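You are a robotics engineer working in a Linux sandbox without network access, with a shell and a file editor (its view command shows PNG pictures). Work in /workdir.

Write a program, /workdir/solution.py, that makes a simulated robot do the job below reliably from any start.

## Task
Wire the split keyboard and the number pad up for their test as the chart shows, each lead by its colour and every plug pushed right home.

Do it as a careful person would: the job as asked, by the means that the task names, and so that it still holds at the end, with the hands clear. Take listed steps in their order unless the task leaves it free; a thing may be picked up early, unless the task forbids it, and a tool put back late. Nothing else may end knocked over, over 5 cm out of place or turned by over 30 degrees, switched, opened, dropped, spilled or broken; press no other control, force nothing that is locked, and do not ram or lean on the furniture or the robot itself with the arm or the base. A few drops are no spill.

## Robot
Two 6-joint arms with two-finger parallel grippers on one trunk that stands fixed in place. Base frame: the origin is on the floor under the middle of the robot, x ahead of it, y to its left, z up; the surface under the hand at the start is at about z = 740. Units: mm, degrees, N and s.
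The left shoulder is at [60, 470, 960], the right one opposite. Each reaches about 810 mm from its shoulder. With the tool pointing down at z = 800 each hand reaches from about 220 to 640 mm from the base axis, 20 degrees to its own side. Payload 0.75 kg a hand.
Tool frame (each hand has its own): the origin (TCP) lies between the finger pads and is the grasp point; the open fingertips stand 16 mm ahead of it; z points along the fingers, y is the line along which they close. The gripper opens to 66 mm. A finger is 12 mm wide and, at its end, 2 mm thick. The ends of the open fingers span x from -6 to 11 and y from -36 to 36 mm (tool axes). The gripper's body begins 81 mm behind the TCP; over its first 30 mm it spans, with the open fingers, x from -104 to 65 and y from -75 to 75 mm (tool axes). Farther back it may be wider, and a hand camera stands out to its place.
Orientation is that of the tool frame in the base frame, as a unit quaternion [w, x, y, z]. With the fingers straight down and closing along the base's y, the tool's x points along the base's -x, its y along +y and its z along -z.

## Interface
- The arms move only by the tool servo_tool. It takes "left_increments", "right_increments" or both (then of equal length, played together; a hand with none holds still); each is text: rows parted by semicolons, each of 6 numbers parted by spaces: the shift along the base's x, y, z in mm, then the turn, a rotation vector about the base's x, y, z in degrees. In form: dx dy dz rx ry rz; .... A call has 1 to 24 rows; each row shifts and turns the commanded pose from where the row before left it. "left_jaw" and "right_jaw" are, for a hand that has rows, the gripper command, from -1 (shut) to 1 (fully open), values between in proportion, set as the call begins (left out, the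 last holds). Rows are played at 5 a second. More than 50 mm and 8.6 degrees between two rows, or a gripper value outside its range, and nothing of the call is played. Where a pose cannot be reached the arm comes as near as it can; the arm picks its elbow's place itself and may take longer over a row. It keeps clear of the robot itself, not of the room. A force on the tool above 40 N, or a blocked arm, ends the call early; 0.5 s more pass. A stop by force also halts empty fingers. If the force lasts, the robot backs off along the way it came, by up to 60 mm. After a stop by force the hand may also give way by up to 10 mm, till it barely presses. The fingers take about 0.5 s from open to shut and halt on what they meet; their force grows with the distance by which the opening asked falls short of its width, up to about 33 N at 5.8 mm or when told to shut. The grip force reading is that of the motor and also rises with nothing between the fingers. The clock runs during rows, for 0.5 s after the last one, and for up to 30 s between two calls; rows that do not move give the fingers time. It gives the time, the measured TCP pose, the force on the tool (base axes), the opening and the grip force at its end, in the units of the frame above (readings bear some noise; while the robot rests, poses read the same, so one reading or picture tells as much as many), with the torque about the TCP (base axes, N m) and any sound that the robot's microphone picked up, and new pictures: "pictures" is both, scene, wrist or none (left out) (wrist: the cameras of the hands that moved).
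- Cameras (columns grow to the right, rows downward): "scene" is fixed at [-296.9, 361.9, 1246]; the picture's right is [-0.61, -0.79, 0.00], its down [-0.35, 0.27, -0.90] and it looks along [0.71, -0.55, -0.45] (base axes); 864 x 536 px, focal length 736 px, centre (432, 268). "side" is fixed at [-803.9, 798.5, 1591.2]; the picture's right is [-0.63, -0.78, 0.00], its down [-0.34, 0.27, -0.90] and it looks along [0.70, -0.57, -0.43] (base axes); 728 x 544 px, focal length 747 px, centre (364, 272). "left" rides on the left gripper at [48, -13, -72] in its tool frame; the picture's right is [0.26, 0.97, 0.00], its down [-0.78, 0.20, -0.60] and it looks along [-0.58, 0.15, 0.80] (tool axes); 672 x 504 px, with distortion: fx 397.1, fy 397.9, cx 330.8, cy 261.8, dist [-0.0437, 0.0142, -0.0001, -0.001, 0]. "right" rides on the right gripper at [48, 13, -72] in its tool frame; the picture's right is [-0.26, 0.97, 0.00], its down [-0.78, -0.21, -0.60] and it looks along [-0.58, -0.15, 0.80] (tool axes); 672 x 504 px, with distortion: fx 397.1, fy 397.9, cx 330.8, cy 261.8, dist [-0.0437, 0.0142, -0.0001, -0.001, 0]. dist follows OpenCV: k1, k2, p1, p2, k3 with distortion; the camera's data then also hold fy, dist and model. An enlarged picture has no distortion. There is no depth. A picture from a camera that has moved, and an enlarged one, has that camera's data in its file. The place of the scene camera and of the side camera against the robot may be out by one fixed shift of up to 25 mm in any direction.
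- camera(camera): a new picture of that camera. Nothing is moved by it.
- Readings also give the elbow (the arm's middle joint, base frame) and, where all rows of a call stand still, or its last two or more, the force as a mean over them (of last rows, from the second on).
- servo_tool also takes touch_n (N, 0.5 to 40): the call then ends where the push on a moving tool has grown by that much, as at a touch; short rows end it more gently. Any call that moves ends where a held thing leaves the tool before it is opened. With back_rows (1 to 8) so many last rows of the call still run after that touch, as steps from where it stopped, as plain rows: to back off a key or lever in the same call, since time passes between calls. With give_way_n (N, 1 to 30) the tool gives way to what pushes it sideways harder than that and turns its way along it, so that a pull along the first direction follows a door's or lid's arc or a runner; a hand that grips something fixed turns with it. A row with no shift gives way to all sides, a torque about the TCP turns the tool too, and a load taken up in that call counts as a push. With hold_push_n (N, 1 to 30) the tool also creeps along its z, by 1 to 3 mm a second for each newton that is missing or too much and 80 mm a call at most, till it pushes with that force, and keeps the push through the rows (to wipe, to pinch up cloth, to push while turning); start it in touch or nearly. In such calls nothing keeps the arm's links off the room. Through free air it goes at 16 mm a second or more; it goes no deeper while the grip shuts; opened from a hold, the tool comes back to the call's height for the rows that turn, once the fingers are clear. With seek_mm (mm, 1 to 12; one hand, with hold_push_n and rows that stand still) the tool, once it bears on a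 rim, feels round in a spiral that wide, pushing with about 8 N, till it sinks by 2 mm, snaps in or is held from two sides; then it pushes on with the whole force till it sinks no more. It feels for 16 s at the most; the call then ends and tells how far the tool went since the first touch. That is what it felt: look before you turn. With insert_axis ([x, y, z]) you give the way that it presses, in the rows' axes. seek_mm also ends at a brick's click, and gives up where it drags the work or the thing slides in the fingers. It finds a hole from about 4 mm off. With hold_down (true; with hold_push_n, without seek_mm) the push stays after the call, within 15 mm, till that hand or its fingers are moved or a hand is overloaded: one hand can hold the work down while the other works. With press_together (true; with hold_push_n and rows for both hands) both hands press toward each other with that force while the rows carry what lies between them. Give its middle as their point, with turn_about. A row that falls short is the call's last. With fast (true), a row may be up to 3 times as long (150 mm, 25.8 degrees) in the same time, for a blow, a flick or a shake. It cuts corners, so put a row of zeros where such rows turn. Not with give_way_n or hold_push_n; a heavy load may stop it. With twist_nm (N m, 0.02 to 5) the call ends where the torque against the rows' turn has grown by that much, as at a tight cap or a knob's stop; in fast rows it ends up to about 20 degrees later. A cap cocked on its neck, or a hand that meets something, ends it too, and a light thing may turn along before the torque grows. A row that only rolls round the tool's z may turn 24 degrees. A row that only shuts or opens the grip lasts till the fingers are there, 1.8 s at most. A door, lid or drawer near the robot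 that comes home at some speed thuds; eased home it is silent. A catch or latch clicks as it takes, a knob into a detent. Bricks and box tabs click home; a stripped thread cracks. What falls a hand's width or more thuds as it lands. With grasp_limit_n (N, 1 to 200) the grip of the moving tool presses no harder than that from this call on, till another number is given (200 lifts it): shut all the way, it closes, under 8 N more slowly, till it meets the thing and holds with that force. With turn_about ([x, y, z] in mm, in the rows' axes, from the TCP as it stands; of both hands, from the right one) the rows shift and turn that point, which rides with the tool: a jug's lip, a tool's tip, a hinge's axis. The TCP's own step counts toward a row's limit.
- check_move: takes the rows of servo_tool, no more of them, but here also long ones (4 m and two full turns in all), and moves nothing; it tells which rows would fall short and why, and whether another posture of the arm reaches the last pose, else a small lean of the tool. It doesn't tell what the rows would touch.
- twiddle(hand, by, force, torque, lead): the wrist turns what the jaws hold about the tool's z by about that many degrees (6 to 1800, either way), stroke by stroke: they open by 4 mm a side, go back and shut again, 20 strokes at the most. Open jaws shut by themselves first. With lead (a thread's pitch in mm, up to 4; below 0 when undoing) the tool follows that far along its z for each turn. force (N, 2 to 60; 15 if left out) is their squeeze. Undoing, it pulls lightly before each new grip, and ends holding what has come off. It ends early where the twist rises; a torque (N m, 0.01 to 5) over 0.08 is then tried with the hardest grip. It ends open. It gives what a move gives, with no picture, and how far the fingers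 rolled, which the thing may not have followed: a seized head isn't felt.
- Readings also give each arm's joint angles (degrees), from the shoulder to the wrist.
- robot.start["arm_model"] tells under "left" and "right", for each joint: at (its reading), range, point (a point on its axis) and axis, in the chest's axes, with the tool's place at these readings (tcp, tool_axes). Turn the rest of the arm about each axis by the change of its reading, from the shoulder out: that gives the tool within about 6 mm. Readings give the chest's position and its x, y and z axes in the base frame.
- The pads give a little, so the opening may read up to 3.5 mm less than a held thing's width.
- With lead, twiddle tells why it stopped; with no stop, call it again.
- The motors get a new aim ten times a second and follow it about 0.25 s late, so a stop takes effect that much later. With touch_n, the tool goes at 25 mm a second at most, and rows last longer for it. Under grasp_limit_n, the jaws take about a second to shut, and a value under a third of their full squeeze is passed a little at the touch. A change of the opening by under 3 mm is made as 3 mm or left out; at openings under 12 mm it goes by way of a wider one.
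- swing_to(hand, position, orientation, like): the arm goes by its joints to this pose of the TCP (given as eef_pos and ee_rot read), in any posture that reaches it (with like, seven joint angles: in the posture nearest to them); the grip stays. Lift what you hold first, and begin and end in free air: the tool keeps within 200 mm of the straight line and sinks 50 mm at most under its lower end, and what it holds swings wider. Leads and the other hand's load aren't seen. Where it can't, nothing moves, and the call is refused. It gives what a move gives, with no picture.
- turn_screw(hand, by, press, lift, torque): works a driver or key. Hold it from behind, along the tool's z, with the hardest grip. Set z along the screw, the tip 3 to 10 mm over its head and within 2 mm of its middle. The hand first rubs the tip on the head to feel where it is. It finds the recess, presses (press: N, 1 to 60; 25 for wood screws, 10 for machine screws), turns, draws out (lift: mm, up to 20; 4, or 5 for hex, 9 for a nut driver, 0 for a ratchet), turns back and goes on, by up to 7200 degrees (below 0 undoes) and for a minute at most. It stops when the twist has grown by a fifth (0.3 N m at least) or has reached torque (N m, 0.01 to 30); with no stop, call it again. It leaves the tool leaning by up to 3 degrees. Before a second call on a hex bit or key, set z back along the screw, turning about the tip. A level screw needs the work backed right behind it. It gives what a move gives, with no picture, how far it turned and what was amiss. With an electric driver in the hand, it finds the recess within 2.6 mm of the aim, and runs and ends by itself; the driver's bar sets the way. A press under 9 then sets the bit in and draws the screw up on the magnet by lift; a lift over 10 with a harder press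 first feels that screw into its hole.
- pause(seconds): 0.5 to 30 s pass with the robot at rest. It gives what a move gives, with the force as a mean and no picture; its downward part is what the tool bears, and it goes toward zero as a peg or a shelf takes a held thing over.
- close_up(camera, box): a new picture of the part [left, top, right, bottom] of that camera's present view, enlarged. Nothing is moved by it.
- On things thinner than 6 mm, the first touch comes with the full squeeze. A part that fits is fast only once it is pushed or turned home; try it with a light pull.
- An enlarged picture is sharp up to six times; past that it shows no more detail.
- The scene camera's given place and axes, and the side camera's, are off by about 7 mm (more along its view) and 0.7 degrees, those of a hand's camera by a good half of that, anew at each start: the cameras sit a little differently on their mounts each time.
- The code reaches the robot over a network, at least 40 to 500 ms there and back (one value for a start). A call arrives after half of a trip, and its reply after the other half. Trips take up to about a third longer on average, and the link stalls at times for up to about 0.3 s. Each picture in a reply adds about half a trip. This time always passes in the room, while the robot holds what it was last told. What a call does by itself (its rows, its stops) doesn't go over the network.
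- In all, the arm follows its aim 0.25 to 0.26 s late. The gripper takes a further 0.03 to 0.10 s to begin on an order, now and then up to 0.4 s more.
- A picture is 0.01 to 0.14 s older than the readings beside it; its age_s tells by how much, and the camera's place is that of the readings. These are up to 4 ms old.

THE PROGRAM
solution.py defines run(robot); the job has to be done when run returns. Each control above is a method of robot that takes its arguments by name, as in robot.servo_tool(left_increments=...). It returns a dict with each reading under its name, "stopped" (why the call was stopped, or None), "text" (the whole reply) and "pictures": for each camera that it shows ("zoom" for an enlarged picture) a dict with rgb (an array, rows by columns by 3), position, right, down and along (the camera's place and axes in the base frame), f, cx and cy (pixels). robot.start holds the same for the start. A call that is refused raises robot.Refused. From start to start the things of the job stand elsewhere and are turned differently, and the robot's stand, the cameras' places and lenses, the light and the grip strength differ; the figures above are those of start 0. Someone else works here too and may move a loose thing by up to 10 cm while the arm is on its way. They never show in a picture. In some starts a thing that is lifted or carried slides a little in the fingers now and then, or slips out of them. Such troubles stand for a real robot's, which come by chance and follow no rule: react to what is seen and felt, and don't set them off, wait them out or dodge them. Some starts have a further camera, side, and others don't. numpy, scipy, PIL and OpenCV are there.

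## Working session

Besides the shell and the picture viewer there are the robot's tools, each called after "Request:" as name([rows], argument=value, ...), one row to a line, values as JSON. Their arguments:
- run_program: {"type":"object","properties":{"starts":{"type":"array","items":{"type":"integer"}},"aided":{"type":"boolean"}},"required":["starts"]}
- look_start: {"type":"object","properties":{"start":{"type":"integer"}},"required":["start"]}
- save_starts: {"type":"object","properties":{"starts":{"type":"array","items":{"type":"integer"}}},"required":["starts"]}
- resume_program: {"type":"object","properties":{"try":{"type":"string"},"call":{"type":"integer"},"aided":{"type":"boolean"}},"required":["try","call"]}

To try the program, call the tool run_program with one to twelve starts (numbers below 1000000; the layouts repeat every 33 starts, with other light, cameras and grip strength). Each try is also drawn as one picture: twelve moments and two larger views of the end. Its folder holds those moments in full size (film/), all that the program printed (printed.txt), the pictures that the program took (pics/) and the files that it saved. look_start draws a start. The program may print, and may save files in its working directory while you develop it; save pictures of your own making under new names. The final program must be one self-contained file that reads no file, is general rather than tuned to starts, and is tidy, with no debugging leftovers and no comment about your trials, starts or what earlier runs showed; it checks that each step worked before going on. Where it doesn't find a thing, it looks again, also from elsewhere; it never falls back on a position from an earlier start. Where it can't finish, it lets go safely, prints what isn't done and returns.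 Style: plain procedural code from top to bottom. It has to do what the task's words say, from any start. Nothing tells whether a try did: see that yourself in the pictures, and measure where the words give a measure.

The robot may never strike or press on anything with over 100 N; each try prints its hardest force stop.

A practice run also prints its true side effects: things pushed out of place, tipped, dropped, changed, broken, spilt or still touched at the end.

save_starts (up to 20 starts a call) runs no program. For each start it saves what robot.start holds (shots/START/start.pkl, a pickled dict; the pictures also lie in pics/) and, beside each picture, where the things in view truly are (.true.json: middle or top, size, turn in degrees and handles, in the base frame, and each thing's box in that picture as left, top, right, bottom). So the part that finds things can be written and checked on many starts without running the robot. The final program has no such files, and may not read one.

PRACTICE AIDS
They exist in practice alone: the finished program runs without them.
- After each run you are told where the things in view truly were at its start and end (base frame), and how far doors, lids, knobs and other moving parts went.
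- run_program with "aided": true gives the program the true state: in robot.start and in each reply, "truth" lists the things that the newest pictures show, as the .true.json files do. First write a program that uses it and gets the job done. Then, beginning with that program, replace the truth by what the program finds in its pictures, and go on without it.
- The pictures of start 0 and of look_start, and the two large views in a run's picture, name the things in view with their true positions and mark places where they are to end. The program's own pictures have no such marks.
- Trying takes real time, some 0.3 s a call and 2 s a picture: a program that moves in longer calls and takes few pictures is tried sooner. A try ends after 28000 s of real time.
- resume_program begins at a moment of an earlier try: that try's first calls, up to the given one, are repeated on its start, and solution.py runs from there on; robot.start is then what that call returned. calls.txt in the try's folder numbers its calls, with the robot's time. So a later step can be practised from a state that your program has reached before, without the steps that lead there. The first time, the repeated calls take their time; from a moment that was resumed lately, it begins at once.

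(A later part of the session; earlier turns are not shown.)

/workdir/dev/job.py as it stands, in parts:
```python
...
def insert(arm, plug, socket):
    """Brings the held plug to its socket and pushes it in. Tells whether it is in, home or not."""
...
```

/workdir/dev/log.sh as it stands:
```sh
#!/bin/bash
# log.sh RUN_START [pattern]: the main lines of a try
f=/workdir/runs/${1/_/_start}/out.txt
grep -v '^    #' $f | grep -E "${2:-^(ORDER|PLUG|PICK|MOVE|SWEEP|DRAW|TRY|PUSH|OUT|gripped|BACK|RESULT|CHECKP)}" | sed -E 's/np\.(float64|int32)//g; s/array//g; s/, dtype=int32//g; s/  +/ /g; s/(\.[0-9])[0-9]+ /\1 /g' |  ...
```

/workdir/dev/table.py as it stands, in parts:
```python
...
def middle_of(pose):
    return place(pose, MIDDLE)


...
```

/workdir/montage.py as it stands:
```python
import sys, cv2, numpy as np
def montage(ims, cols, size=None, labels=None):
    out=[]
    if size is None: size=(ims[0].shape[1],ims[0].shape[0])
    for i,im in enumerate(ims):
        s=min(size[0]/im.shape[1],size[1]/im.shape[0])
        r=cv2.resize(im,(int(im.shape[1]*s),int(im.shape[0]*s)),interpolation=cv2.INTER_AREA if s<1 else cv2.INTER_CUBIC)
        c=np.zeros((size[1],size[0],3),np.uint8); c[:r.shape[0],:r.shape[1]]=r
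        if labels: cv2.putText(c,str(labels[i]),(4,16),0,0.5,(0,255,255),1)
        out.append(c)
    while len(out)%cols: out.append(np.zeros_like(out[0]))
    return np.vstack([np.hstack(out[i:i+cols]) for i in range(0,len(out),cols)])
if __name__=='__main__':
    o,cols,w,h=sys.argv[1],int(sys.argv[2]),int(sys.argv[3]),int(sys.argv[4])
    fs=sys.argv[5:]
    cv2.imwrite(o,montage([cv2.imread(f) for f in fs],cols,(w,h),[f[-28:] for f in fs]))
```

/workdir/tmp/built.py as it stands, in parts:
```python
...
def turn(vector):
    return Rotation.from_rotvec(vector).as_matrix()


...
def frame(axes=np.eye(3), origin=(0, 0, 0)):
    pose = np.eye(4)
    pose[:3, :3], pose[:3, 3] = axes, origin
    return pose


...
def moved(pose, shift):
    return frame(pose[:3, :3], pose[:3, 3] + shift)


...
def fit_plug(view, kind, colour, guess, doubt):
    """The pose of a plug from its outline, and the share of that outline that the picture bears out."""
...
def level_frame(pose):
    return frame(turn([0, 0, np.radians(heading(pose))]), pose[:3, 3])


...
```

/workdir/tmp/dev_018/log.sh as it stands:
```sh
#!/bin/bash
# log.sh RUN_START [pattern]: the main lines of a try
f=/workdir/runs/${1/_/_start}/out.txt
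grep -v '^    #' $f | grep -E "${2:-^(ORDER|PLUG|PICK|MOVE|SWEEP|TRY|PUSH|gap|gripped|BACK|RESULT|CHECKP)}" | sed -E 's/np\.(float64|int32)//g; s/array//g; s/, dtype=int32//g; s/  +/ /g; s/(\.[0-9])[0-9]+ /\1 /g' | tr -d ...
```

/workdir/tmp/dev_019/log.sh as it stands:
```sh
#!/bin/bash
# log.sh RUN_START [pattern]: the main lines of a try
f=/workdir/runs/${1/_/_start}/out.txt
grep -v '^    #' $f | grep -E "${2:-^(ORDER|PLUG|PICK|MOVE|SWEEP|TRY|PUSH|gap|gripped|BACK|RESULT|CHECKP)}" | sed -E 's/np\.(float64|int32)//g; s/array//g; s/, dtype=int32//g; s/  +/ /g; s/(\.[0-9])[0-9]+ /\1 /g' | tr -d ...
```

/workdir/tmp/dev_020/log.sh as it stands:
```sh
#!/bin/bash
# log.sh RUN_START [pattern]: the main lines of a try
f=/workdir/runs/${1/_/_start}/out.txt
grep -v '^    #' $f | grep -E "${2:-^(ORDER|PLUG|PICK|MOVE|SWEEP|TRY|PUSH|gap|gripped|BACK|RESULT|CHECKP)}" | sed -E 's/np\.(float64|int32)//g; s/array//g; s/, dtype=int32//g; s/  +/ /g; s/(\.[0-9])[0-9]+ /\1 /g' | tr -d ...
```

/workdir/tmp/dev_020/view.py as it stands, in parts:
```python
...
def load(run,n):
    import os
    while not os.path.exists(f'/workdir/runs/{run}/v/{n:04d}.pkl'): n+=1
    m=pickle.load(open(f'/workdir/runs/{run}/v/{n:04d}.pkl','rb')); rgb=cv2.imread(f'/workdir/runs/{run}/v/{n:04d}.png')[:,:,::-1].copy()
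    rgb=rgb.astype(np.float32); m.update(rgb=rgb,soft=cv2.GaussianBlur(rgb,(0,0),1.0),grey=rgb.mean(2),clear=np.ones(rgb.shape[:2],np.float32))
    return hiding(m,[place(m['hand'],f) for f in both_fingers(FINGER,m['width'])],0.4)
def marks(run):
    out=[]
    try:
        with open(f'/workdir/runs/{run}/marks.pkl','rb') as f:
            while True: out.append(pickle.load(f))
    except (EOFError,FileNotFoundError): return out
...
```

```bash
cd /workdir; cat dev/d19.py | head -40; python dev/d19.py | head -80; cat dev/view.py | head -70
```

```text
import json,glob,numpy as np
for k in range(33):
    T={}
    for d in glob.glob('/workdir/shots/*'):
        if int(d.split('/')[-1])%33!=k: continue
        for f in glob.glob(d+'/pics/*.true.json')+glob.glob(d+'/*.true.json'):
            j=json.load(open(f)); j=j if isinstance(j,list) else j.get('things',j)
            for t in j:
                c=t.get('centre',t.get('middle',t.get('top')))
                T.setdefault(t['name'],set()).add((round(c[0]),round(c[1]),round(t.get('yaw',0))))
    def get(w): return sorted({p for n,s in T.items() if all(x in n for x in w.split()) for p in s},key=lambda p:-p[1])
    if k==0: print(T.keys())
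    lh=get('left keyboard'); pad=get('number pad'); rh=get('right keyboard')
    ref=lh[0] if lh else (pad[0][0],pad[0][1]+127) if pad else (rh[0][0],rh[0][1]-147)
    x0=min((420,470,520,570),key=lambda x:abs(ref[0]-45-x)); y0=min((-230,-280),key=lambda y:abs(ref[1]-305-y))
    f=lambda ps:' '.join('%4d/%-4d'%(x0-p[0],p[1]-y0) for p in (ps[:1]+ps[-1:] if len(ps)>1 and ps[0][1]-ps[-1][1]>100 else ps[:1])).ljust(19)
    print('%2d'%k,x0,y0,'RH',' '.join('%3d/%3d/%3d'%(x0+52-p[0],p[1]-y0,p[2]) for p in rh[:1]).ljust(11),*[c[0]+f(get(c+' plug')) for c in ('red','blue','yellow','white','black')])
dict_keys(['red test lead', 'red small jack plug', 'blue test lead', 'blue narrow usb plug', 'yellow test lead', 'yellow narrow usb plug', 'yellow wide usb plug', 'white test lead', 'white large jack plug', 'black test lead', 'black power plug', 'left keyboard half', 'number pad'])
 0 470 -280 RH             r  66/489    17/185  b 199/435            y 192/499   119/175  w  54/147    63/-187 b 172/50    176/-303
 1 470 -230 RH             r   3/526    15/218  b 175/361   194/-120 y 147/423   148/91   w  77/123    49/-210 b 220/163   221/-190
 2 470 -230 RH             r  70/506     9/205  b  65/371   168/-100 y 179/391   111/67   w  67/28     76/-306 b 229/99    227/-255
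 3 470 -230 RH             r   9/424    59/120  b 117/300    53/-178 y 165/510   181/178  w  35/8      97/-320 b 110/121   159/-229
 4 520 -280 RH             r  32/489    84/185  b 166/382    67/-89  y 212/498   139/175  w  43/40     54/-294 b  31/150    13/-199
 5 420 -230 RH             r  45/499   100/196  b 164/532   201/51   y 194/463   141/135  w  86/62     54/-270 b 132/40    166/-312
 6 520 -230 RH             r  33/452    22/145  b 222/409   172/-70  y 118/509    99/177  w  90/84     52/-245 b  39/22    143/-314
 7 470 -230 RH             r 100/497   122/190  b 209/449   195/-32  y  59/411   107/82   w  61/88    181/-219 b 152/-5     65/-347
 8 470 -230 RH             r  27/494    86/192  b 212/355   163/-119 y 189/445   102/124  w  44/126    76/-206 b 148/33    147/-321
 9 570 -230 RH             r 110/511    96/203  b 218/413   211/-69  y 200/501   162/172  w  95/116   202/-200 b 113/-11    93/-364
10 520 -230 RH             r  33/503    31/195  b 204/520   117/46   y 143/522   130/190  w  43/9      48/-325 b 183/86    222/-265
11 520 -280 RH             r  12/461    73/159  b  53/506   179/43   y 205/473   144/147  w  57/47     72/-286 b 132/18    175/-333
12 470 -230 RH             r  78/484    41/178  b 168/381   182/-101 y  15/489   132/178  w  73/7      24/-323 b 105/100    50/-249
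13 470 -230 RH             r  67/529   100/222  b 192/528   214/46   y 206/442   173/113  w  86/125   193/-191 b  34/5      96/-343
14 470 -230 RH             r  42/530    70/223  b 220/452   228/-30  y 107/393   121/61   w  54/135    48/-198 b   8/-11   105/-344
15 470 -230 RH             r  12/527    60/222  b 211/533   174/52   y 161/480   148/148  w  99/81     36/-247 b  61/-5     53/-357
16 470 -230 RH             r  12/514    69/211  b 196/499   207/17   y 165/311    59/-3   w  43/106    33/-227 b 164/22     79/-322
17 470 -230 RH             r 121/527    60/225  b 229/373   201/-108 y 183/434   173/102  w  76/83    116/-245 b  11/2      42/-346
18 520 -230 RH             r  22/503    10/195  b 186/365   224/-116 y 203/498    75/192  w  60/110    45/-223 b 176/35    145/-317
19 470 -230 RH             r  29/514    32/206  b 190/522   167/41   y  83/527   108/196  w  29/122    32/-212 b 121/13    213/-328
20 470 -230 RH             r 102/513    97/205  b 197/485   201/3    y 114/425   159/96   w  49/116   103/-214 b 108/11    172/-336
21 470 -230 RH             r  69/441    17/137  b 166/335   186/-146 y 146/450   164/119  w  63/55     32/-278 b  98/135   176/-210
22 470 -230 RH             r  75/518    71/210  b 173/511   172/31   y 208/449   142/126  w  74/117   117/-214 b 131/9     164/-343
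23 470 -230 RH             r  53/483   100/178  b 178/525    60/58   y 122/423   148/92   w  42/174    39/-160 b 151/23    173/-329
24 470 -280 RH             r  38/522   109/222  b 201/471   110/12   y 113/519   165/191  w 138/101   201/-223 b  45/3     134/-339
25 470 -230 RH             r  85/496   138/225  b 109/425   119/-55  y 139/516   174/186  w  73/106    88/-228 b 223/164   195/-189
26 470 -230 RH             r  48/490   125/192  b  89/377   182/-95  y 115/457   166/130  w  94/90     57/-242 b  44/-12   123/-357
27 470 -230 RH             r  99/482    63/176  b 108/417    46/-61  y 141/503   111/173  w 102/71     34/-256 b 167/49    190/-304
28 470 -230 RH             r  85/495    34/191  b 205/361   227/-118 y 218/497   134/176  w 101/36    103/-298 b  53/22     65/-331
29 470 -230 RH             r  88/527    32/226  b 209/365   222/-116 y  39/395   137/78   w  72/122    48/-211 b 121/-14    67/-363
30 420 -230 RH             r  15/390   102/95   b 190/491   217/10   y 153/514   137/183  w  94/7      17/-318 b 180/113   161/-240
31 520 -280 RH             r  82/471     7/172  b 185/403   204/-79  y  67/378    56/46   w  95/71     53/-261 b 184/103   123/-245
32 470 -230 RH             r  64/501   117/213  b 214/524   181/43   y 107/513    76/182  w  45/15     55/-319 b 224/114           
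"""view.py RUN n1,n2,.. [cols] [w] : pictures with overlays"""
import sys,pickle; sys.path.insert(0,'/workdir/dev'); sys.path.insert(0,'/workdir')
from job import *
from montage import montage
def load(run,n):
    import os
    while not os.path.exists(f'/workdir/runs/{run}/v/{n:04d}.pkl'): n+=1
    m=pickle.load(open(f'/workdir/runs/{run}/v/{n:04d}.pkl','rb')); rgb=cv2.imread(f'/workdir/runs/{run}/v/{n:04d}.png')[:,:,::-1].copy()
    rgb=rgb.astype(np.float32); m.update(rgb=rgb,soft=cv2.GaussianBlur(rgb,(0,0),1.0),grey=rgb.mean(2),clear=np.ones(rgb.shape[:2],np.float32))
    return hiding(m,[place(m['hand'],f) for f in both_fingers(FINGER,m['width'])],0.4)
def marks(run):
    out=[]
    try:
        with open(f'/workdir/runs/{run}/marks.pkl','rb') as f:
            while True: out.append(pickle.load(f))
    except (EOFError,FileNotFoundError): return out
def line(im,pts,c,closed=True): cv2.polylines(im,[np.int32(np.reshape(pts,(-1,2))*16)],closed,c,1,cv2.LINE_AA,4)
def overlay(v,ms,gain=1.4):
    im=np.clip(v['rgb'][:,:,::-1]*gain,0,255).astype(np.uint8).copy()
    for n,tag,d in ms:
        if n!=v['n']: continue
        if tag=='plug':
            for part in plug_parts(d['kind']): line(im,cv2.convexHull(pixels(v,place(d['pose'],part)).astype(np.float32)),(0,255,0))
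            if d.get('hidden'):
                for f in both_fingers(FINGER,v['width']): line(im,cv2.convexHull(pixels(v,place(v['hand'],f)).astype(np.float32)),(255,128,0))
        if tag=='face':
            cs=d.get('centres',[])
            for c in d.get('shown',[]): cv2.circle(im,tuple(np.int32(pixels(v,place(d['pose'],c)))),6,(0,0,255),1)
            for c in cs: cv2.circle(im,tuple(np.int32(pixels(v,place(d['pose'],c)))),3,(0,255,255),-1)
        if tag=='points':
            for c in d['points']: cv2.circle(im,tuple(np.int32(pixels(v,c))),3,(255,0,255),-1)
    return im[::-1,::-1]
if __name__=='__main__':
    ims=[];lab=[];rest=[]
    for a in sys.argv[1:]:
        if ':' not in a: rest.append(a); continue
        run,ns=a.split(':'); run=run.replace('_','_start'); ms=marks(run)
        for n in ns.split(','):
            v=load(run,int(n.rstrip('p'))); ims.append(overlay(v,[] if n.endswith('p') else ms)); lab.append(a.split(':')[0]+' '+str(v['n']))
    cols=int(rest[0]) if rest else 3; w=int(rest[1]) if len(rest)>1 else 500
    cv2.imwrite('/workdir/tmp/m.png',montage(ims,cols,(w,w*3//4),lab))
```

```bash
cd /workdir; python dev/view.py 023_4:810p 023_6:617p 023_12:555p 022_16:460p,462p 023_12:156 3 520
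```

```text
(no output)
```

View /workdir/tmp/m.png

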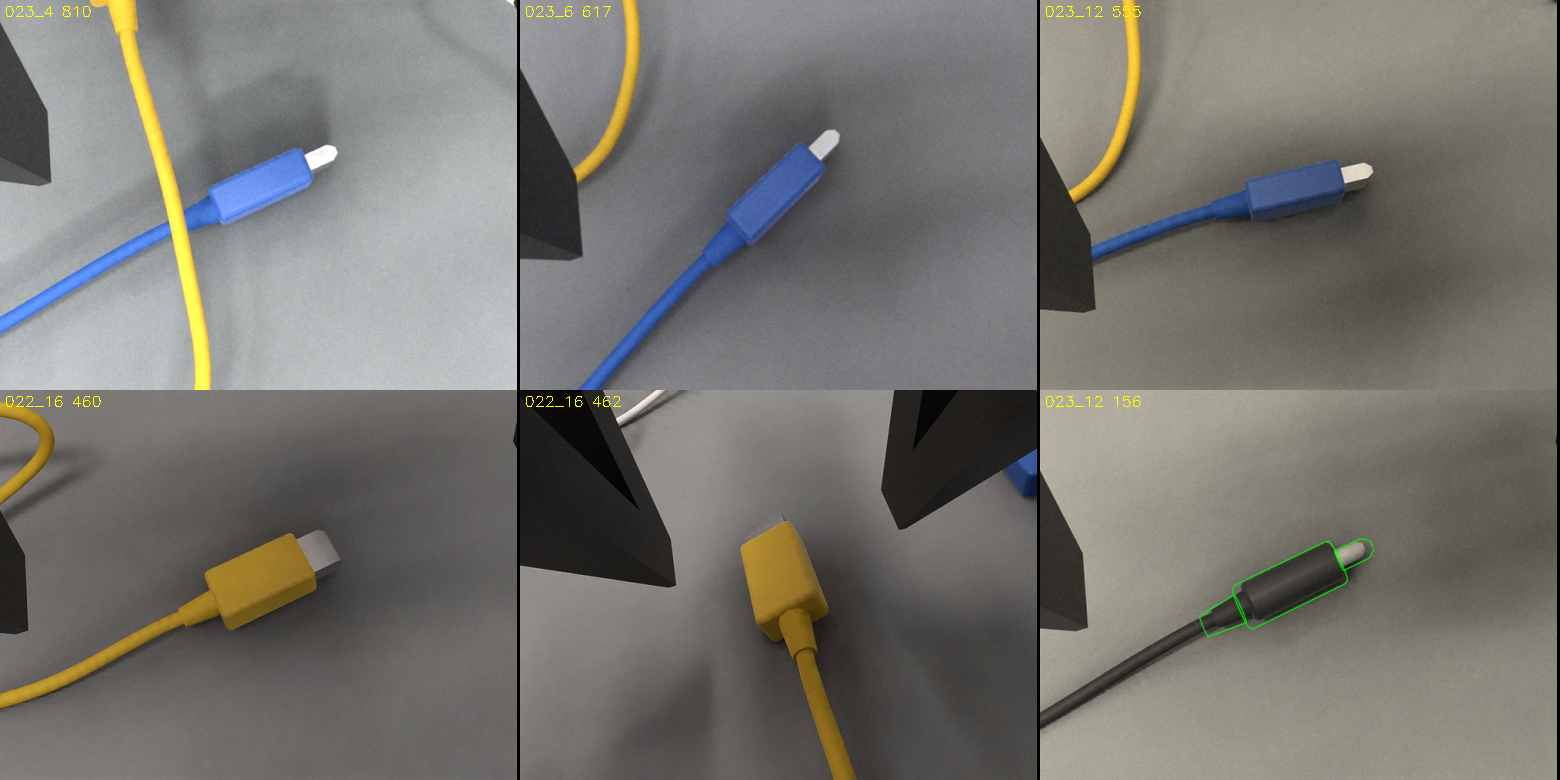

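```bash
cd /workdir; cp -r dev tmp/dev_023; cat > dev/r1.py <<'EOF'
"""offline: rolled fits"""
import sys; sys.path.insert(0,'/workdir/dev')
from view import *
import glob
def rolled(pose, deg): return pose @ frame(turn([np.radians(deg),0,0]))
def roll_of(p): return (np.degrees(np.arctan2(p[2,1],p[2,2]))+90)%180-90
def fits_for(v,kind,colour,guess):
    out=[]
    for roll in (0,-50,50,90):
        g=rolled(level_frame(guess),roll)
        p,q=fit_plug(v,kind,colour,g,np.r_[10,10,10,np.radians([3 if roll==0 else 15,3,10])])
        out.append((q,roll_of(p),middle_of(p)[2]))
    return out
if __name__=='__main__':
  for run in sys.argv[1:]:
    run=run.replace('_','_start')
    for n,tag,d in marks(run):
        if tag=='plug' and not d.get('hidden') and 'usb' in d['kind'] and middle_of(d['pose'])[2]<775:
            v=load(run,n)
            f=fits_for(v,d['kind'],d['colour'],moved(d['pose'],0*d['pose'][:3,3]))
            print(run,n,d['colour'],d['kind'][:4],'%.2f'%d['quality'],' | '.join('%.2f %4.0f %3.0f'%x for x in f), '<<<' if max(x[0] for x in f[1:])>f[0][0]+0.03 else '')
EOF
python dev/r1.py 023_4 023_6 023_12 022_16 2>&1 | cut -c1-140
```

```text
023_start4 84 yellow narr 0.89 0.89   -3 743 | 0.73  -56 743 | 0.74   40 743 | 0.73  -56 743 
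023_start4 97 blue narr 0.93 0.93    0 742 | 0.81  -52 742 | 0.80   37 743 | 0.81  -53 743 
023_start4 101 yellow wide 0.90 0.90   -2 744 | 0.81  -36 744 | 0.79   54 744 | 0.79   54 744 
023_start4 121 blue wide 0.91 0.91   -1 743 | 0.81  -37 743 | 0.81   55 743 | 0.81   55 743 
023_start4 589 yellow wide 0.91 0.91   -2 744 | 0.80  -37 744 | 0.80   54 744 | 0.80   54 744 
023_start4 591 yellow wide 0.83 0.83   -2 745 | 0.47  -45 740 | 0.57    5 742 | 0.43  -70 751 
023_start4 636 yellow narr 0.91 0.91    0 745 | 0.85  -53 745 | 0.84   32 746 | 0.85  -53 745 
023_start4 638 yellow narr 0.92 0.92    1 746 | 0.62  -46 743 | 0.59   33 741 | 0.34   90 752 
023_start4 677 blue narr 0.94 0.94    0 743 | 0.82  -53 743 | 0.82   36 744 | 0.82  -53 743 
023_start4 680 blue narr 0.82 0.82    3 741 | 0.77    2 741 | 0.56   19 739 | 0.62   61 744 
023_start4 699 blue narr 0.88 0.88   10 748 | 0.90  -43 748 | 0.87   28 748 | 0.90  -43 748 
023_start4 702 blue narr 0.57 0.59  -11 748 | 0.81  -27 748 | 0.52   31 747 | 0.32  -78 742 <<<
023_start4 713 blue narr 0.90 0.90    5 748 | 0.91  -48 748 | 0.88   28 748 | 0.91  -48 748 
023_start4 715 blue narr 0.60 0.62   -4 753 | 0.89  -27 747 | 0.55   19 747 | 0.34  -85 750 <<<
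023_start4 733 blue narr 0.83 0.83   11 748 | 0.89  -39 747 | 0.83   27 747 | 0.89  -40 747 <<<
023_start4 735 blue narr 0.49 0.88  -25 747 | 0.89  -26 747 | 0.55   25 747 | 0.32  -88 758 
023_start4 746 blue narr 0.82 0.82   11 748 | 0.88  -40 747 | 0.82   28 747 | 0.87  -41 748 <<<
023_start4 748 blue narr 0.61 0.86  -24 747 | 0.87  -25 747 | 0.61   26 748 | 0.41   68 745 
023_start4 753 blue narr 0.84 0.84    7 747 | 0.88  -45 747 | 0.83   28 747 | 0.88  -45 747 <<<
023_start4 755 blue narr 0.63 0.86  -24 747 | 0.87  -25 747 | 0.59   25 748 | 0.34  -78 744 
023_start4 771 blue narr 0.86 0.86   -5 746 | 0.76  -59 746 | 0.76   41 746 | 0.76  -59 746 
023_start4 773 blue narr 0.87 0.87  -12 746 | 0.87  -13 746 | 0.50   23 742 | 0.29  -84 749 
023_start4 810 blue wide 0.34 0.34    2 749 | 0.66  -89 746 | 0.35   72 753 | 0.66  -89 746 <<<
023_start4 1028 blue wide 0.33 0.24    5 747 | 0.76  -70 748 | 0.88   89 746 | 0.88   89 746 <<<
023_start4 1103 blue wide 0.34 0.34    9 747 | 0.76  -70 747 | 0.88   89 746 | 0.88   89 746 <<<
023_start4 1178 blue wide 0.34 0.33    9 747 | 0.76  -70 748 | 0.88   89 746 | 0.88   89 746 <<<
023_start6 92 yellow narr 0.93 0.93   -0 745 | 0.80  -53 745 | 0.81   35 745 | 0.80  -53 745 
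023_start6 98 blue narr 0.93 0.93   -0 745 | 0.75  -62 745 | 0.73   44 745 | 0.75  -63 745 
023_start6 102 yellow wide 0.92 0.92   -0 745 | 0.73  -40 745 | 0.75   55 745 | 0.75   56 745 
023_start6 115 blue wide 0.93 0.93   -0 744 | 0.75  -41 744 | 0.75   56 744 | 0.75   56 744 
023_start6 399 yellow wide 0.93 0.93   -0 745 | 0.74  -42 745 | 0.75   56 745 | 0.75   56 745 
023_start6 401 yellow wide 0.90 0.90   -1 747 | 0.61  -45 743 | 0.65   23 742 | 0.57  -51 744 
023_start6 418 yellow wide 0.92 0.92   -1 745 | 0.72  -52 747 | 0.69   57 746 | 0.69   57 746 
023_start6 420 yellow wide 0.77 0.77   -0 746 | 0.49  -52 744 | 0.47   40 747 | 0.43  -64 748 
023_start6 464 yellow narr 0.91 0.91    1 745 | 0.82  -51 745 | 0.83   31 745 | 0.82  -52 745 
023_start6 467 yellow narr 0.79 0.87    1 747 | 0.58  -48 745 | 0.55   41 746 | 0.30  -79 739 
023_start6 482 yellow narr 0.89 0.89   -2 746 | 0.73  -54 744 | 0.72   42 746 | 0.73  -54 744 
023_start6 485 yellow narr 0.88 0.88    1 746 | 0.63  -50 745 | 0.56   33 741 | 0.28  -78 753 
023_start6 525 blue narr 0.92 0.92    0 745 | 0.76  -63 745 | 0.73   44 746 | 0.76  -63 745 
023_start6 527 blue narr 0.77 0.77    2 744 | 0.47  -35 744 | 0.50   51 743 | 0.46   62 746 
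023_start6 617 blue wide 0.27 0.33   -7 698 | 0.33  -67 721 | 0.29   61 734 | 0.57  -88 744 <<<
023_start6 798 blue wide 0.31 0.28   -2 756 | 0.29  -16 749 | 0.35   79 745 | 0.60   88 746 <<<
023_start6 891 blue wide 0.29 0.30   -4 757 | 0.28  -22 760 | 0.52   83 754 | 0.56   87 749 <<<
023_start6 964 blue wide 0.29 0.31   -2 757 | 0.31   -8 759 | 0.31   78 745 | 0.57   89 746 <<<
023_start12 99 yellow narr 0.73 0.74   -0 743 | 0.63  -38 743 | 0.72   12 743 | 0.64  -53 742 
023_start12 112 blue narr 0.92 0.92    2 745 | 0.72  -66 745 | 0.69   44 745 | 0.72  -66 745 
023_start12 116 yellow wide 0.87 0.87    1 744 | 0.71  -46 745 | 0.74   63 743 | 0.74   63 743 
023_start12 125 blue wide 0.74 0.74    2 744 | 0.70  -48 744 | 0.74   63 743 | 0.73   63 743 
023_start12 403 yellow wide 0.88 0.88    1 744 | 0.71  -47 745 | 0.75   63 743 | 0.74   63 743 
023_start12 405 yellow wide 0.84 0.84   -0 746 | 0.53  -39 742 | 0.80    0 746 | 0.47  -62 748 
023_start12 451 yellow narr 0.82 0.82    1 745 | 0.69  -51 744 | 0.71   36 746 | 0.69  -52 745 
023_start12 454 yellow narr 0.70 0.69   -0 744 | 0.50  -51 743 | 0.45   27 742 | 0.33  -77 751 
023_start12 472 yellow narr 0.93 0.93   -4 743 | 0.79  -57 743 | 0.78   44 744 | 0.79  -57 743 
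023_start12 474 yellow narr 0.89 0.89    0 744 | 0.61  -20 739 | 0.77    2 743 | 0.64  -52 744 
023_start12 513 blue narr 0.91 0.91    1 745 | 0.76  -63 745 | 0.73   45 745 | 0.76  -63 746 
023_start12 515 blue narr 0.83 0.82    2 743 | 0.50  -25 739 | 0.53   45 739 | 0.54   60 745 
023_start12 555 blue wide 0.29 0.51   -8 682 | 0.53  -81 722 | 0.45   58 729 | 0.53  -80 719 
023_start12 767 blue wide 0.33 0.33   11 749 | 0.75  -74 747 | 0.88   89 746 | 0.88   89 746 <<<
023_start12 837 blue wide 0.34 0.34   11 748 | 0.75  -74 747 | 0.88   89 746 | 0.65  -83 748 <<<
023_start12 926 blue wide 0.34 0.34   10 749 | 0.75  -74 745 | 0.88   89 746 | 0.85  -89 747 <<<
022_start16 99 blue narr 0.90 0.90   -6 743 | 0.80  -59 742 | 0.78   44 743 | 0.80  -59 742 
022_start16 102 yellow narr 0.89 0.89   -1 742 | 0.77  -64 741 | 0.73   43 744 | 0.77  -64 741 
022_start16 112 blue wide 0.78 0.78   -0 744 | 0.69  -47 745 | 0.73   65 743 | 0.73   65 743 
022_start16 115 yellow wide 0.91 0.91   -1 743 | 0.65  -47 744 | 0.68   64 743 | 0.68   64 743 
022_start16 357 yellow narr 0.74 0.74   -3 742 | 0.80  -61 742 | 0.77   43 743 | 0.80  -61 742 <<<
022_start16 359 yellow narr 0.92 0.92   -0 743 | 0.92   -1 743 | 0.57   22 741 | 0.56   59 745 
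022_start16 377 yellow narr 0.83 0.83    1 745 | 0.67  -54 747 | 0.72   28 744 | 0.67  -54 747 
022_start16 379 yellow narr 0.87 0.86   -1 748 | 0.45   -3 745 | 0.44   38 746 | 0.37   65 756 
022_start16 398 yellow narr 0.89 0.89    0 747 | 0.78  -49 748 | 0.78   54 747 | 0.78   54 747 
022_start16 401 yellow narr 0.96 0.96    0 747 | 0.69  -34 731 | 0.69   47 740 | 0.14   87 747 
022_start16 440 yellow wide 0.96 0.96    1 744 | 0.76  -51 744 | 0.79   57 743 | 0.79   57 743 
022_start16 442 yellow wide 0.91 0.91   -1 745 | 0.56  -45 739 | 0.58   31 738 | 0.58  -48 739 
022_start16 460 yellow wide 0.90 0.90  -16 747 | 0.91  -21 747 | 0.82   35 747 | 0.51   58 745 
022_start16 462 yellow wide 0.79 0.79  -21 748 | 0.80  -21 748 | 0.53   33 747 | 0.31  -78 755 
022_start16 473 yellow wide 0.90 0.90  -16 747 | 0.91  -21 747 | 0.81   36 747 | 0.50   59 746 
022_start16 475 yellow wide 0.80 0.79  -22 748 | 0.80  -22 748 | 0.51   32 747 | 0.32  -81 747 
022_start16 492 yellow wide 0.82 0.82  -11 746 | 0.91  -29 747 | 0.79   46 747 | 0.79   46 747 <<<
022_start16 494 yellow wide 0.82 0.51   -7 754 | 0.82  -31 749 | 0.56   23 748 | 0.27  -86 743 <<<
022_start16 505 yellow wide 0.86 0.86  -13 747 | 0.92  -28 747 | 0.81   39 746 | 0.80   44 747 <<<
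022_start16 507 yellow wide 0.81 0.51  -11 753 | 0.81  -30 749 | 0.53   23 748 | 0.30  -87 748 <<<
022_start16 524 yellow wide 0.80 0.80   -9 747 | 0.92  -32 748 | 0.78   48 748 | 0.78   49 748 <<<
022_start16 526 yellow wide 0.84 0.51   -7 753 | 0.83  -32 748 | 0.56   20 748 | 0.21   76 746 <<<
022_start16 536 yellow wide 0.82 0.82  -10 747 | 0.92  -30 748 | 0.80   46 747 | 0.74   47 748 <<<
022_start16 538 yellow wide 0.82 0.54  -11 754 | 0.82  -31 749 | 0.54   22 748 | 0.21   89 740 <<<
022_start16 555 yellow wide 0.89 0.89  -14 747 | 0.94  -25 747 | 0.83   31 747 | 0.83   36 746 <<<
022_start16 557 yellow wide 0.85 0.55   -8 753 | 0.85  -27 748 | 0.56   26 747 | 0.34  -65 750 <<<
022_start16 568 yellow wide 0.90 0.90  -15 747 | 0.94  -23 747 | 0.84   37 746 | 0.83   40 746 <<<
022_start16 570 yellow wide 0.83 0.56  -11 753 | 0.82  -26 748 | 0.54   25 747 | 0.28  -75 754 <<<
022_start16 590 blue wide 0.78 0.77   -0 744 | 0.68  -47 745 | 0.72   65 743 | 0.72   65 743 
022_start16 592 blue wide 0.83 0.84   -2 745 | 0.54  -56 743 | 0.49   27 740 | 0.49  -64 747 
022_start16 634 blue narr 0.85 0.84   -2 742 | 0.78  -64 742 | 0.75   43 744 | 0.79  -64 743 
022_start16 636 blue narr 0.88 0.88   -1 743 | 0.88   -1 743 | 0.59   50 742 | 0.56   54 743 
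022_start16 911 yellow wide 0.93 0.93  -15 747 | 0.94  -19 747 | 0.86   34 747 | 0.45   75 744 
022_start16 913 yellow wide 0.87 0.87  -18 748 | 0.87  -18 748 | 0.57   35 746 | 0.24  -86 733 
```

```bash
cd /workdir; dev/log.sh 023_4 '^(ORDER|PLUG|PICK|MOVE|SWEEP|DRAW|TRY|gripped|BACK|RESULT|CHECKP|held|put)' 130 | awk '/CHECKPOINT.*blue left/,/CHECKPOINT.*blue tester/' | head -50; echo; dev/log.sh 022_16 '^(ORDER|PLUG|PICK|MOVE|SWEEP|DRAW|TRY|gripped|BACK|RESULT|CHECKP|held|put)' 130 | awk '/CHECKPOINT.*yellow tester/,/CHECKPOINT.*blue/' | head -60
```

```text
CHECKPOINT 670 blue left half
PLUG blue narrow usb [352.4 112.0 742.7 -1.4 1.4 102.28] left half room 165.57
MOVE to [398.1 8.4 743.2 0. 0. 20. ]
PICK left {17.0, 20.0, 0.0, 0.0, 15.0, 28.0, 0.0, 0.0}
gripped 13.9 True [-10.4 0.9 21.6 2.7 20.5 -0.48]
DRAW [352.6 99.9 827.2 ] [353.5 235.2 830.33] 243.88
put -1 [1.1 1.4 1.79]
PLUG blue narrow usb [390.4 14.8 747.8 9.7 1.7 24.03] left half room 139.26
PICK right {17.0, 30.0, 0.0, 0.0, 15.0, 28.0, 0.0, 0.0}
gripped 15.8 False [-14.8 0.2 17.6 3.4 30.2 -0.87]
PLUG blue narrow usb [390.1 15.1 747.8 5.3 -0.0 24.47] left half room 139.49
MOVE to [367.7 -50.5 747.5 0. 0. 24.55]
PICK right {17.0, 20.0, 0.0, 0.0, 15.0, 28.0, 0.0, 0.0}
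gripped 14.9 True [-12.5 2.0 14.7 3. 25.1 -0.14]
put -6 [-0.7 0.3 -2.68]
PLUG blue narrow usb [363.1 -47.3 748.6 11.6 -1.3 26.93] left half room 166.22
PICK right {17.0, 30.0, 0.0, 0.0, 15.0, 28.0, 0.0, 0.0}
gripped 0.0 False [-0.6 -3. 28.3 -0.4 34.6 -0.19]
PLUG blue narrow usb [357.8 -38.7 748.7 11.5 -0.1 35.51] left half room 170.46
MOVE to [411.3 31.8 747.9 0. 0. 35.97]
PICK right {17.0, 20.0, 0.0, 0.0, 15.0, 28.0, 0.0, 0.0}
PLUG blue narrow usb [357.6 -38.9 748.1 7.8 -0.4 35.55] left half room 170.68
MOVE to [426.3 11.8 747.4 0. 0. 35.79]
PICK right {39.0, 20.0, 0.0, 0.0, 5.5, 15.0, -1.8, 5.2}
gripped 1.6 True [-31.5 1.6 29.3 -11.7 23.6 2.31]
put -1 [-1.7 2.2 3.34]
PLUG blue narrow usb [420.7 12.6 745.6 -5.4 -1.1 36.51] left half room 107.41
PICK right {17.0, 30.0, 0.0, 0.0, 15.0, 27.0, -0.5, 1.5}
gripped 13.9 True [-8.3 1.2 23.9 0.1 33.8 -0.2 ]
held [-8.9 -0.0 23.3 0.2 33.3 -0.19] 0.95
held [-8.7 0.0 23.1 0.3 33.3 0.01] 0.96
held [-8.7 0.0 23.1 0.3 33.5 -0.01] 0.96
TRY narrow usb left half right 30 home True [ 6.9 -0.3 1.27]
RESULT blue left half True
CHECKPOINT 804 blue tester
CHECKPOINT 995 blue left half
held [-15.7 0.3 17.4 0.3 30.1 1.21] 0.97
RESULT blue left half True
CHECKPOINT 1018 blue tester
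CHECKPOINT 1090 blue left half
RESULT blue left half True
CHECKPOINT 1093 blue tester
CHECKPOINT 1165 blue left half
RESULT blue left half True
CHECKPOINT 1168 blue tester

CHECKPOINT 434 yellow tester
PLUG yellow wide usb [ 384.0 -162.0 744.3 -0.7 -2.0 -77.85] tester room 83.80
MOVE to [ 342.9 -179.3 743.8 0. 0. -77.85]
PICK right {17.0, 5.0, 0.0, 0.0, 16.0, 29.0, 0.0, 0.0}
gripped 15.0 True [-15.1 -1.7 13.2 -1.4 5.7 0.08]
put -6 [ 0.2 -0.0 0.59]
PLUG yellow wide usb [ 344.2 -179.3 746.6 -12.6 11.1 -78.39] tester room 123.34
PICK right {17.0, 20.0, 0.0, 0.0, 16.0, 29.0, 0.0, 0.0}
gripped 16.7 False [-13.8 1.5 16.2 -20.5 19.7 3.43]
PLUG yellow wide usb [ 342.6 -180.0 746.9 -13.1 11.8 -78.95] tester room 124.71
MOVE to [ 312.5 -179.4 747.0 0. 0. -79.43]
PICK right {39.0, 20.0, 0.0, 0.0, 5.5, 18.5, 0.0, 0.0}
gripped 5.4 True [-33.6 -0.8 24.2 -21.9 19.5 3.96]
put -6 [ 0.9 -0.0 -1.61]
PLUG yellow wide usb [ 312.4 -179.5 745.7 -7.3 10.5 -88.31] tester room 152.73
PICK right {17.0, 20.0, 0.0, 0.0, 16.0, 29.0, 0.0, 0.0}
gripped 17.3 False [-10.6 0.4 14.8 -29.6 20.3 5.12]
PLUG yellow wide usb [ 310.5 -181.1 745.9 -8.6 12.4 -90.66] tester room 154.04
MOVE to [ 310. -219.6 746.5 0. 0. -90. ]
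PICK right {39.0, 20.0, 0.0, 0.0, 5.5, 18.5, 0.0, 0.0}
gripped 5.1 True [-34.5 0.1 22.7 -29.1 19.4 4.95]
put -6 [-0.7 -0.3 -1.42]
PLUG yellow wide usb [ 307.7 -218.9 746.7 -5.4 8.8 -92.59] tester room 156.39
PICK right {17.0, 20.0, 0.0, 0.0, 16.0, 29.0, 0.0, 0.0}
gripped 17.3 False [-11.5 0.2 14.8 -31. 20.4 4.61]
PLUG yellow wide usb [ 306.6 -219.4 747.1 -6.6 8.5 -94.58] tester room 157.02
MOVE to [ 325. -259.6 747.3 0. 0. -90. ]
PICK right {39.0, 20.0, 0.0, 0.0, 5.5, 18.5, 0.0, 0.0}
gripped 5.4 True [-32.2 0.6 22.4 -29.6 20.4 4.88]
put -6 [-0.1 0.2 -2.32]
PLUG yellow wide usb [ 324.4 -257.2 746.7 -10.9 11.4 -90.31] tester room 140.18
PICK right {17.0, 20.0, 0.0, 0.0, 16.0, 29.0, 0.0, 0.0}
gripped 17.3 False [-12.5 0.4 15.6 -26.1 20.3 4.15]
PLUG yellow wide usb [ 324.0 -256.8 746.6 -11.5 12.3 -91.26] tester room 140.41
MOVE to [ 295. -219.6 746.7 0. 0. -90. ]
PICK right {39.0, 20.0, 0.0, 0.0, 5.5, 18.5, 0.0, 0.0}
gripped 5.4 True [-33.6 -0.8 22.8 -25.7 19.9 4.86]
put -6 [-0.3 -1.4 -1.54]
RESULT yellow tester False
CHECKPOINT 584 blue tester
CHECKPOINT 905 yellow tester
PLUG yellow wide usb [ 289.2 -220.6 747.1 -10.8 13.0 -100.09] tester room 172.98
PICK right {17.0, 20.0, 0.0, 0.0, 16.0, 29.0, 0.0, 0.0}
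gripped 15.0 True [-10.5 1.1 16.8 -17.6 20.9 3.24]
held [-9.5 0.4 18.3 1.0 19.8 1.32] 0.73
held [-9.7 0.2 18.5 1.0 19.4 0.72] 0.75
held [-9.6 0.2 18.5 1.0 19.4 0.59] 0.76
TRY wide usb tester right 20 home True [ 9.8 -0.3 0.55]
RESULT yellow tester True
CHECKPOINT 946 blue tester
CHECKPOINT 975 yellow tester
RESULT yellow tester True
CHECKPOINT 978 blue tester
```

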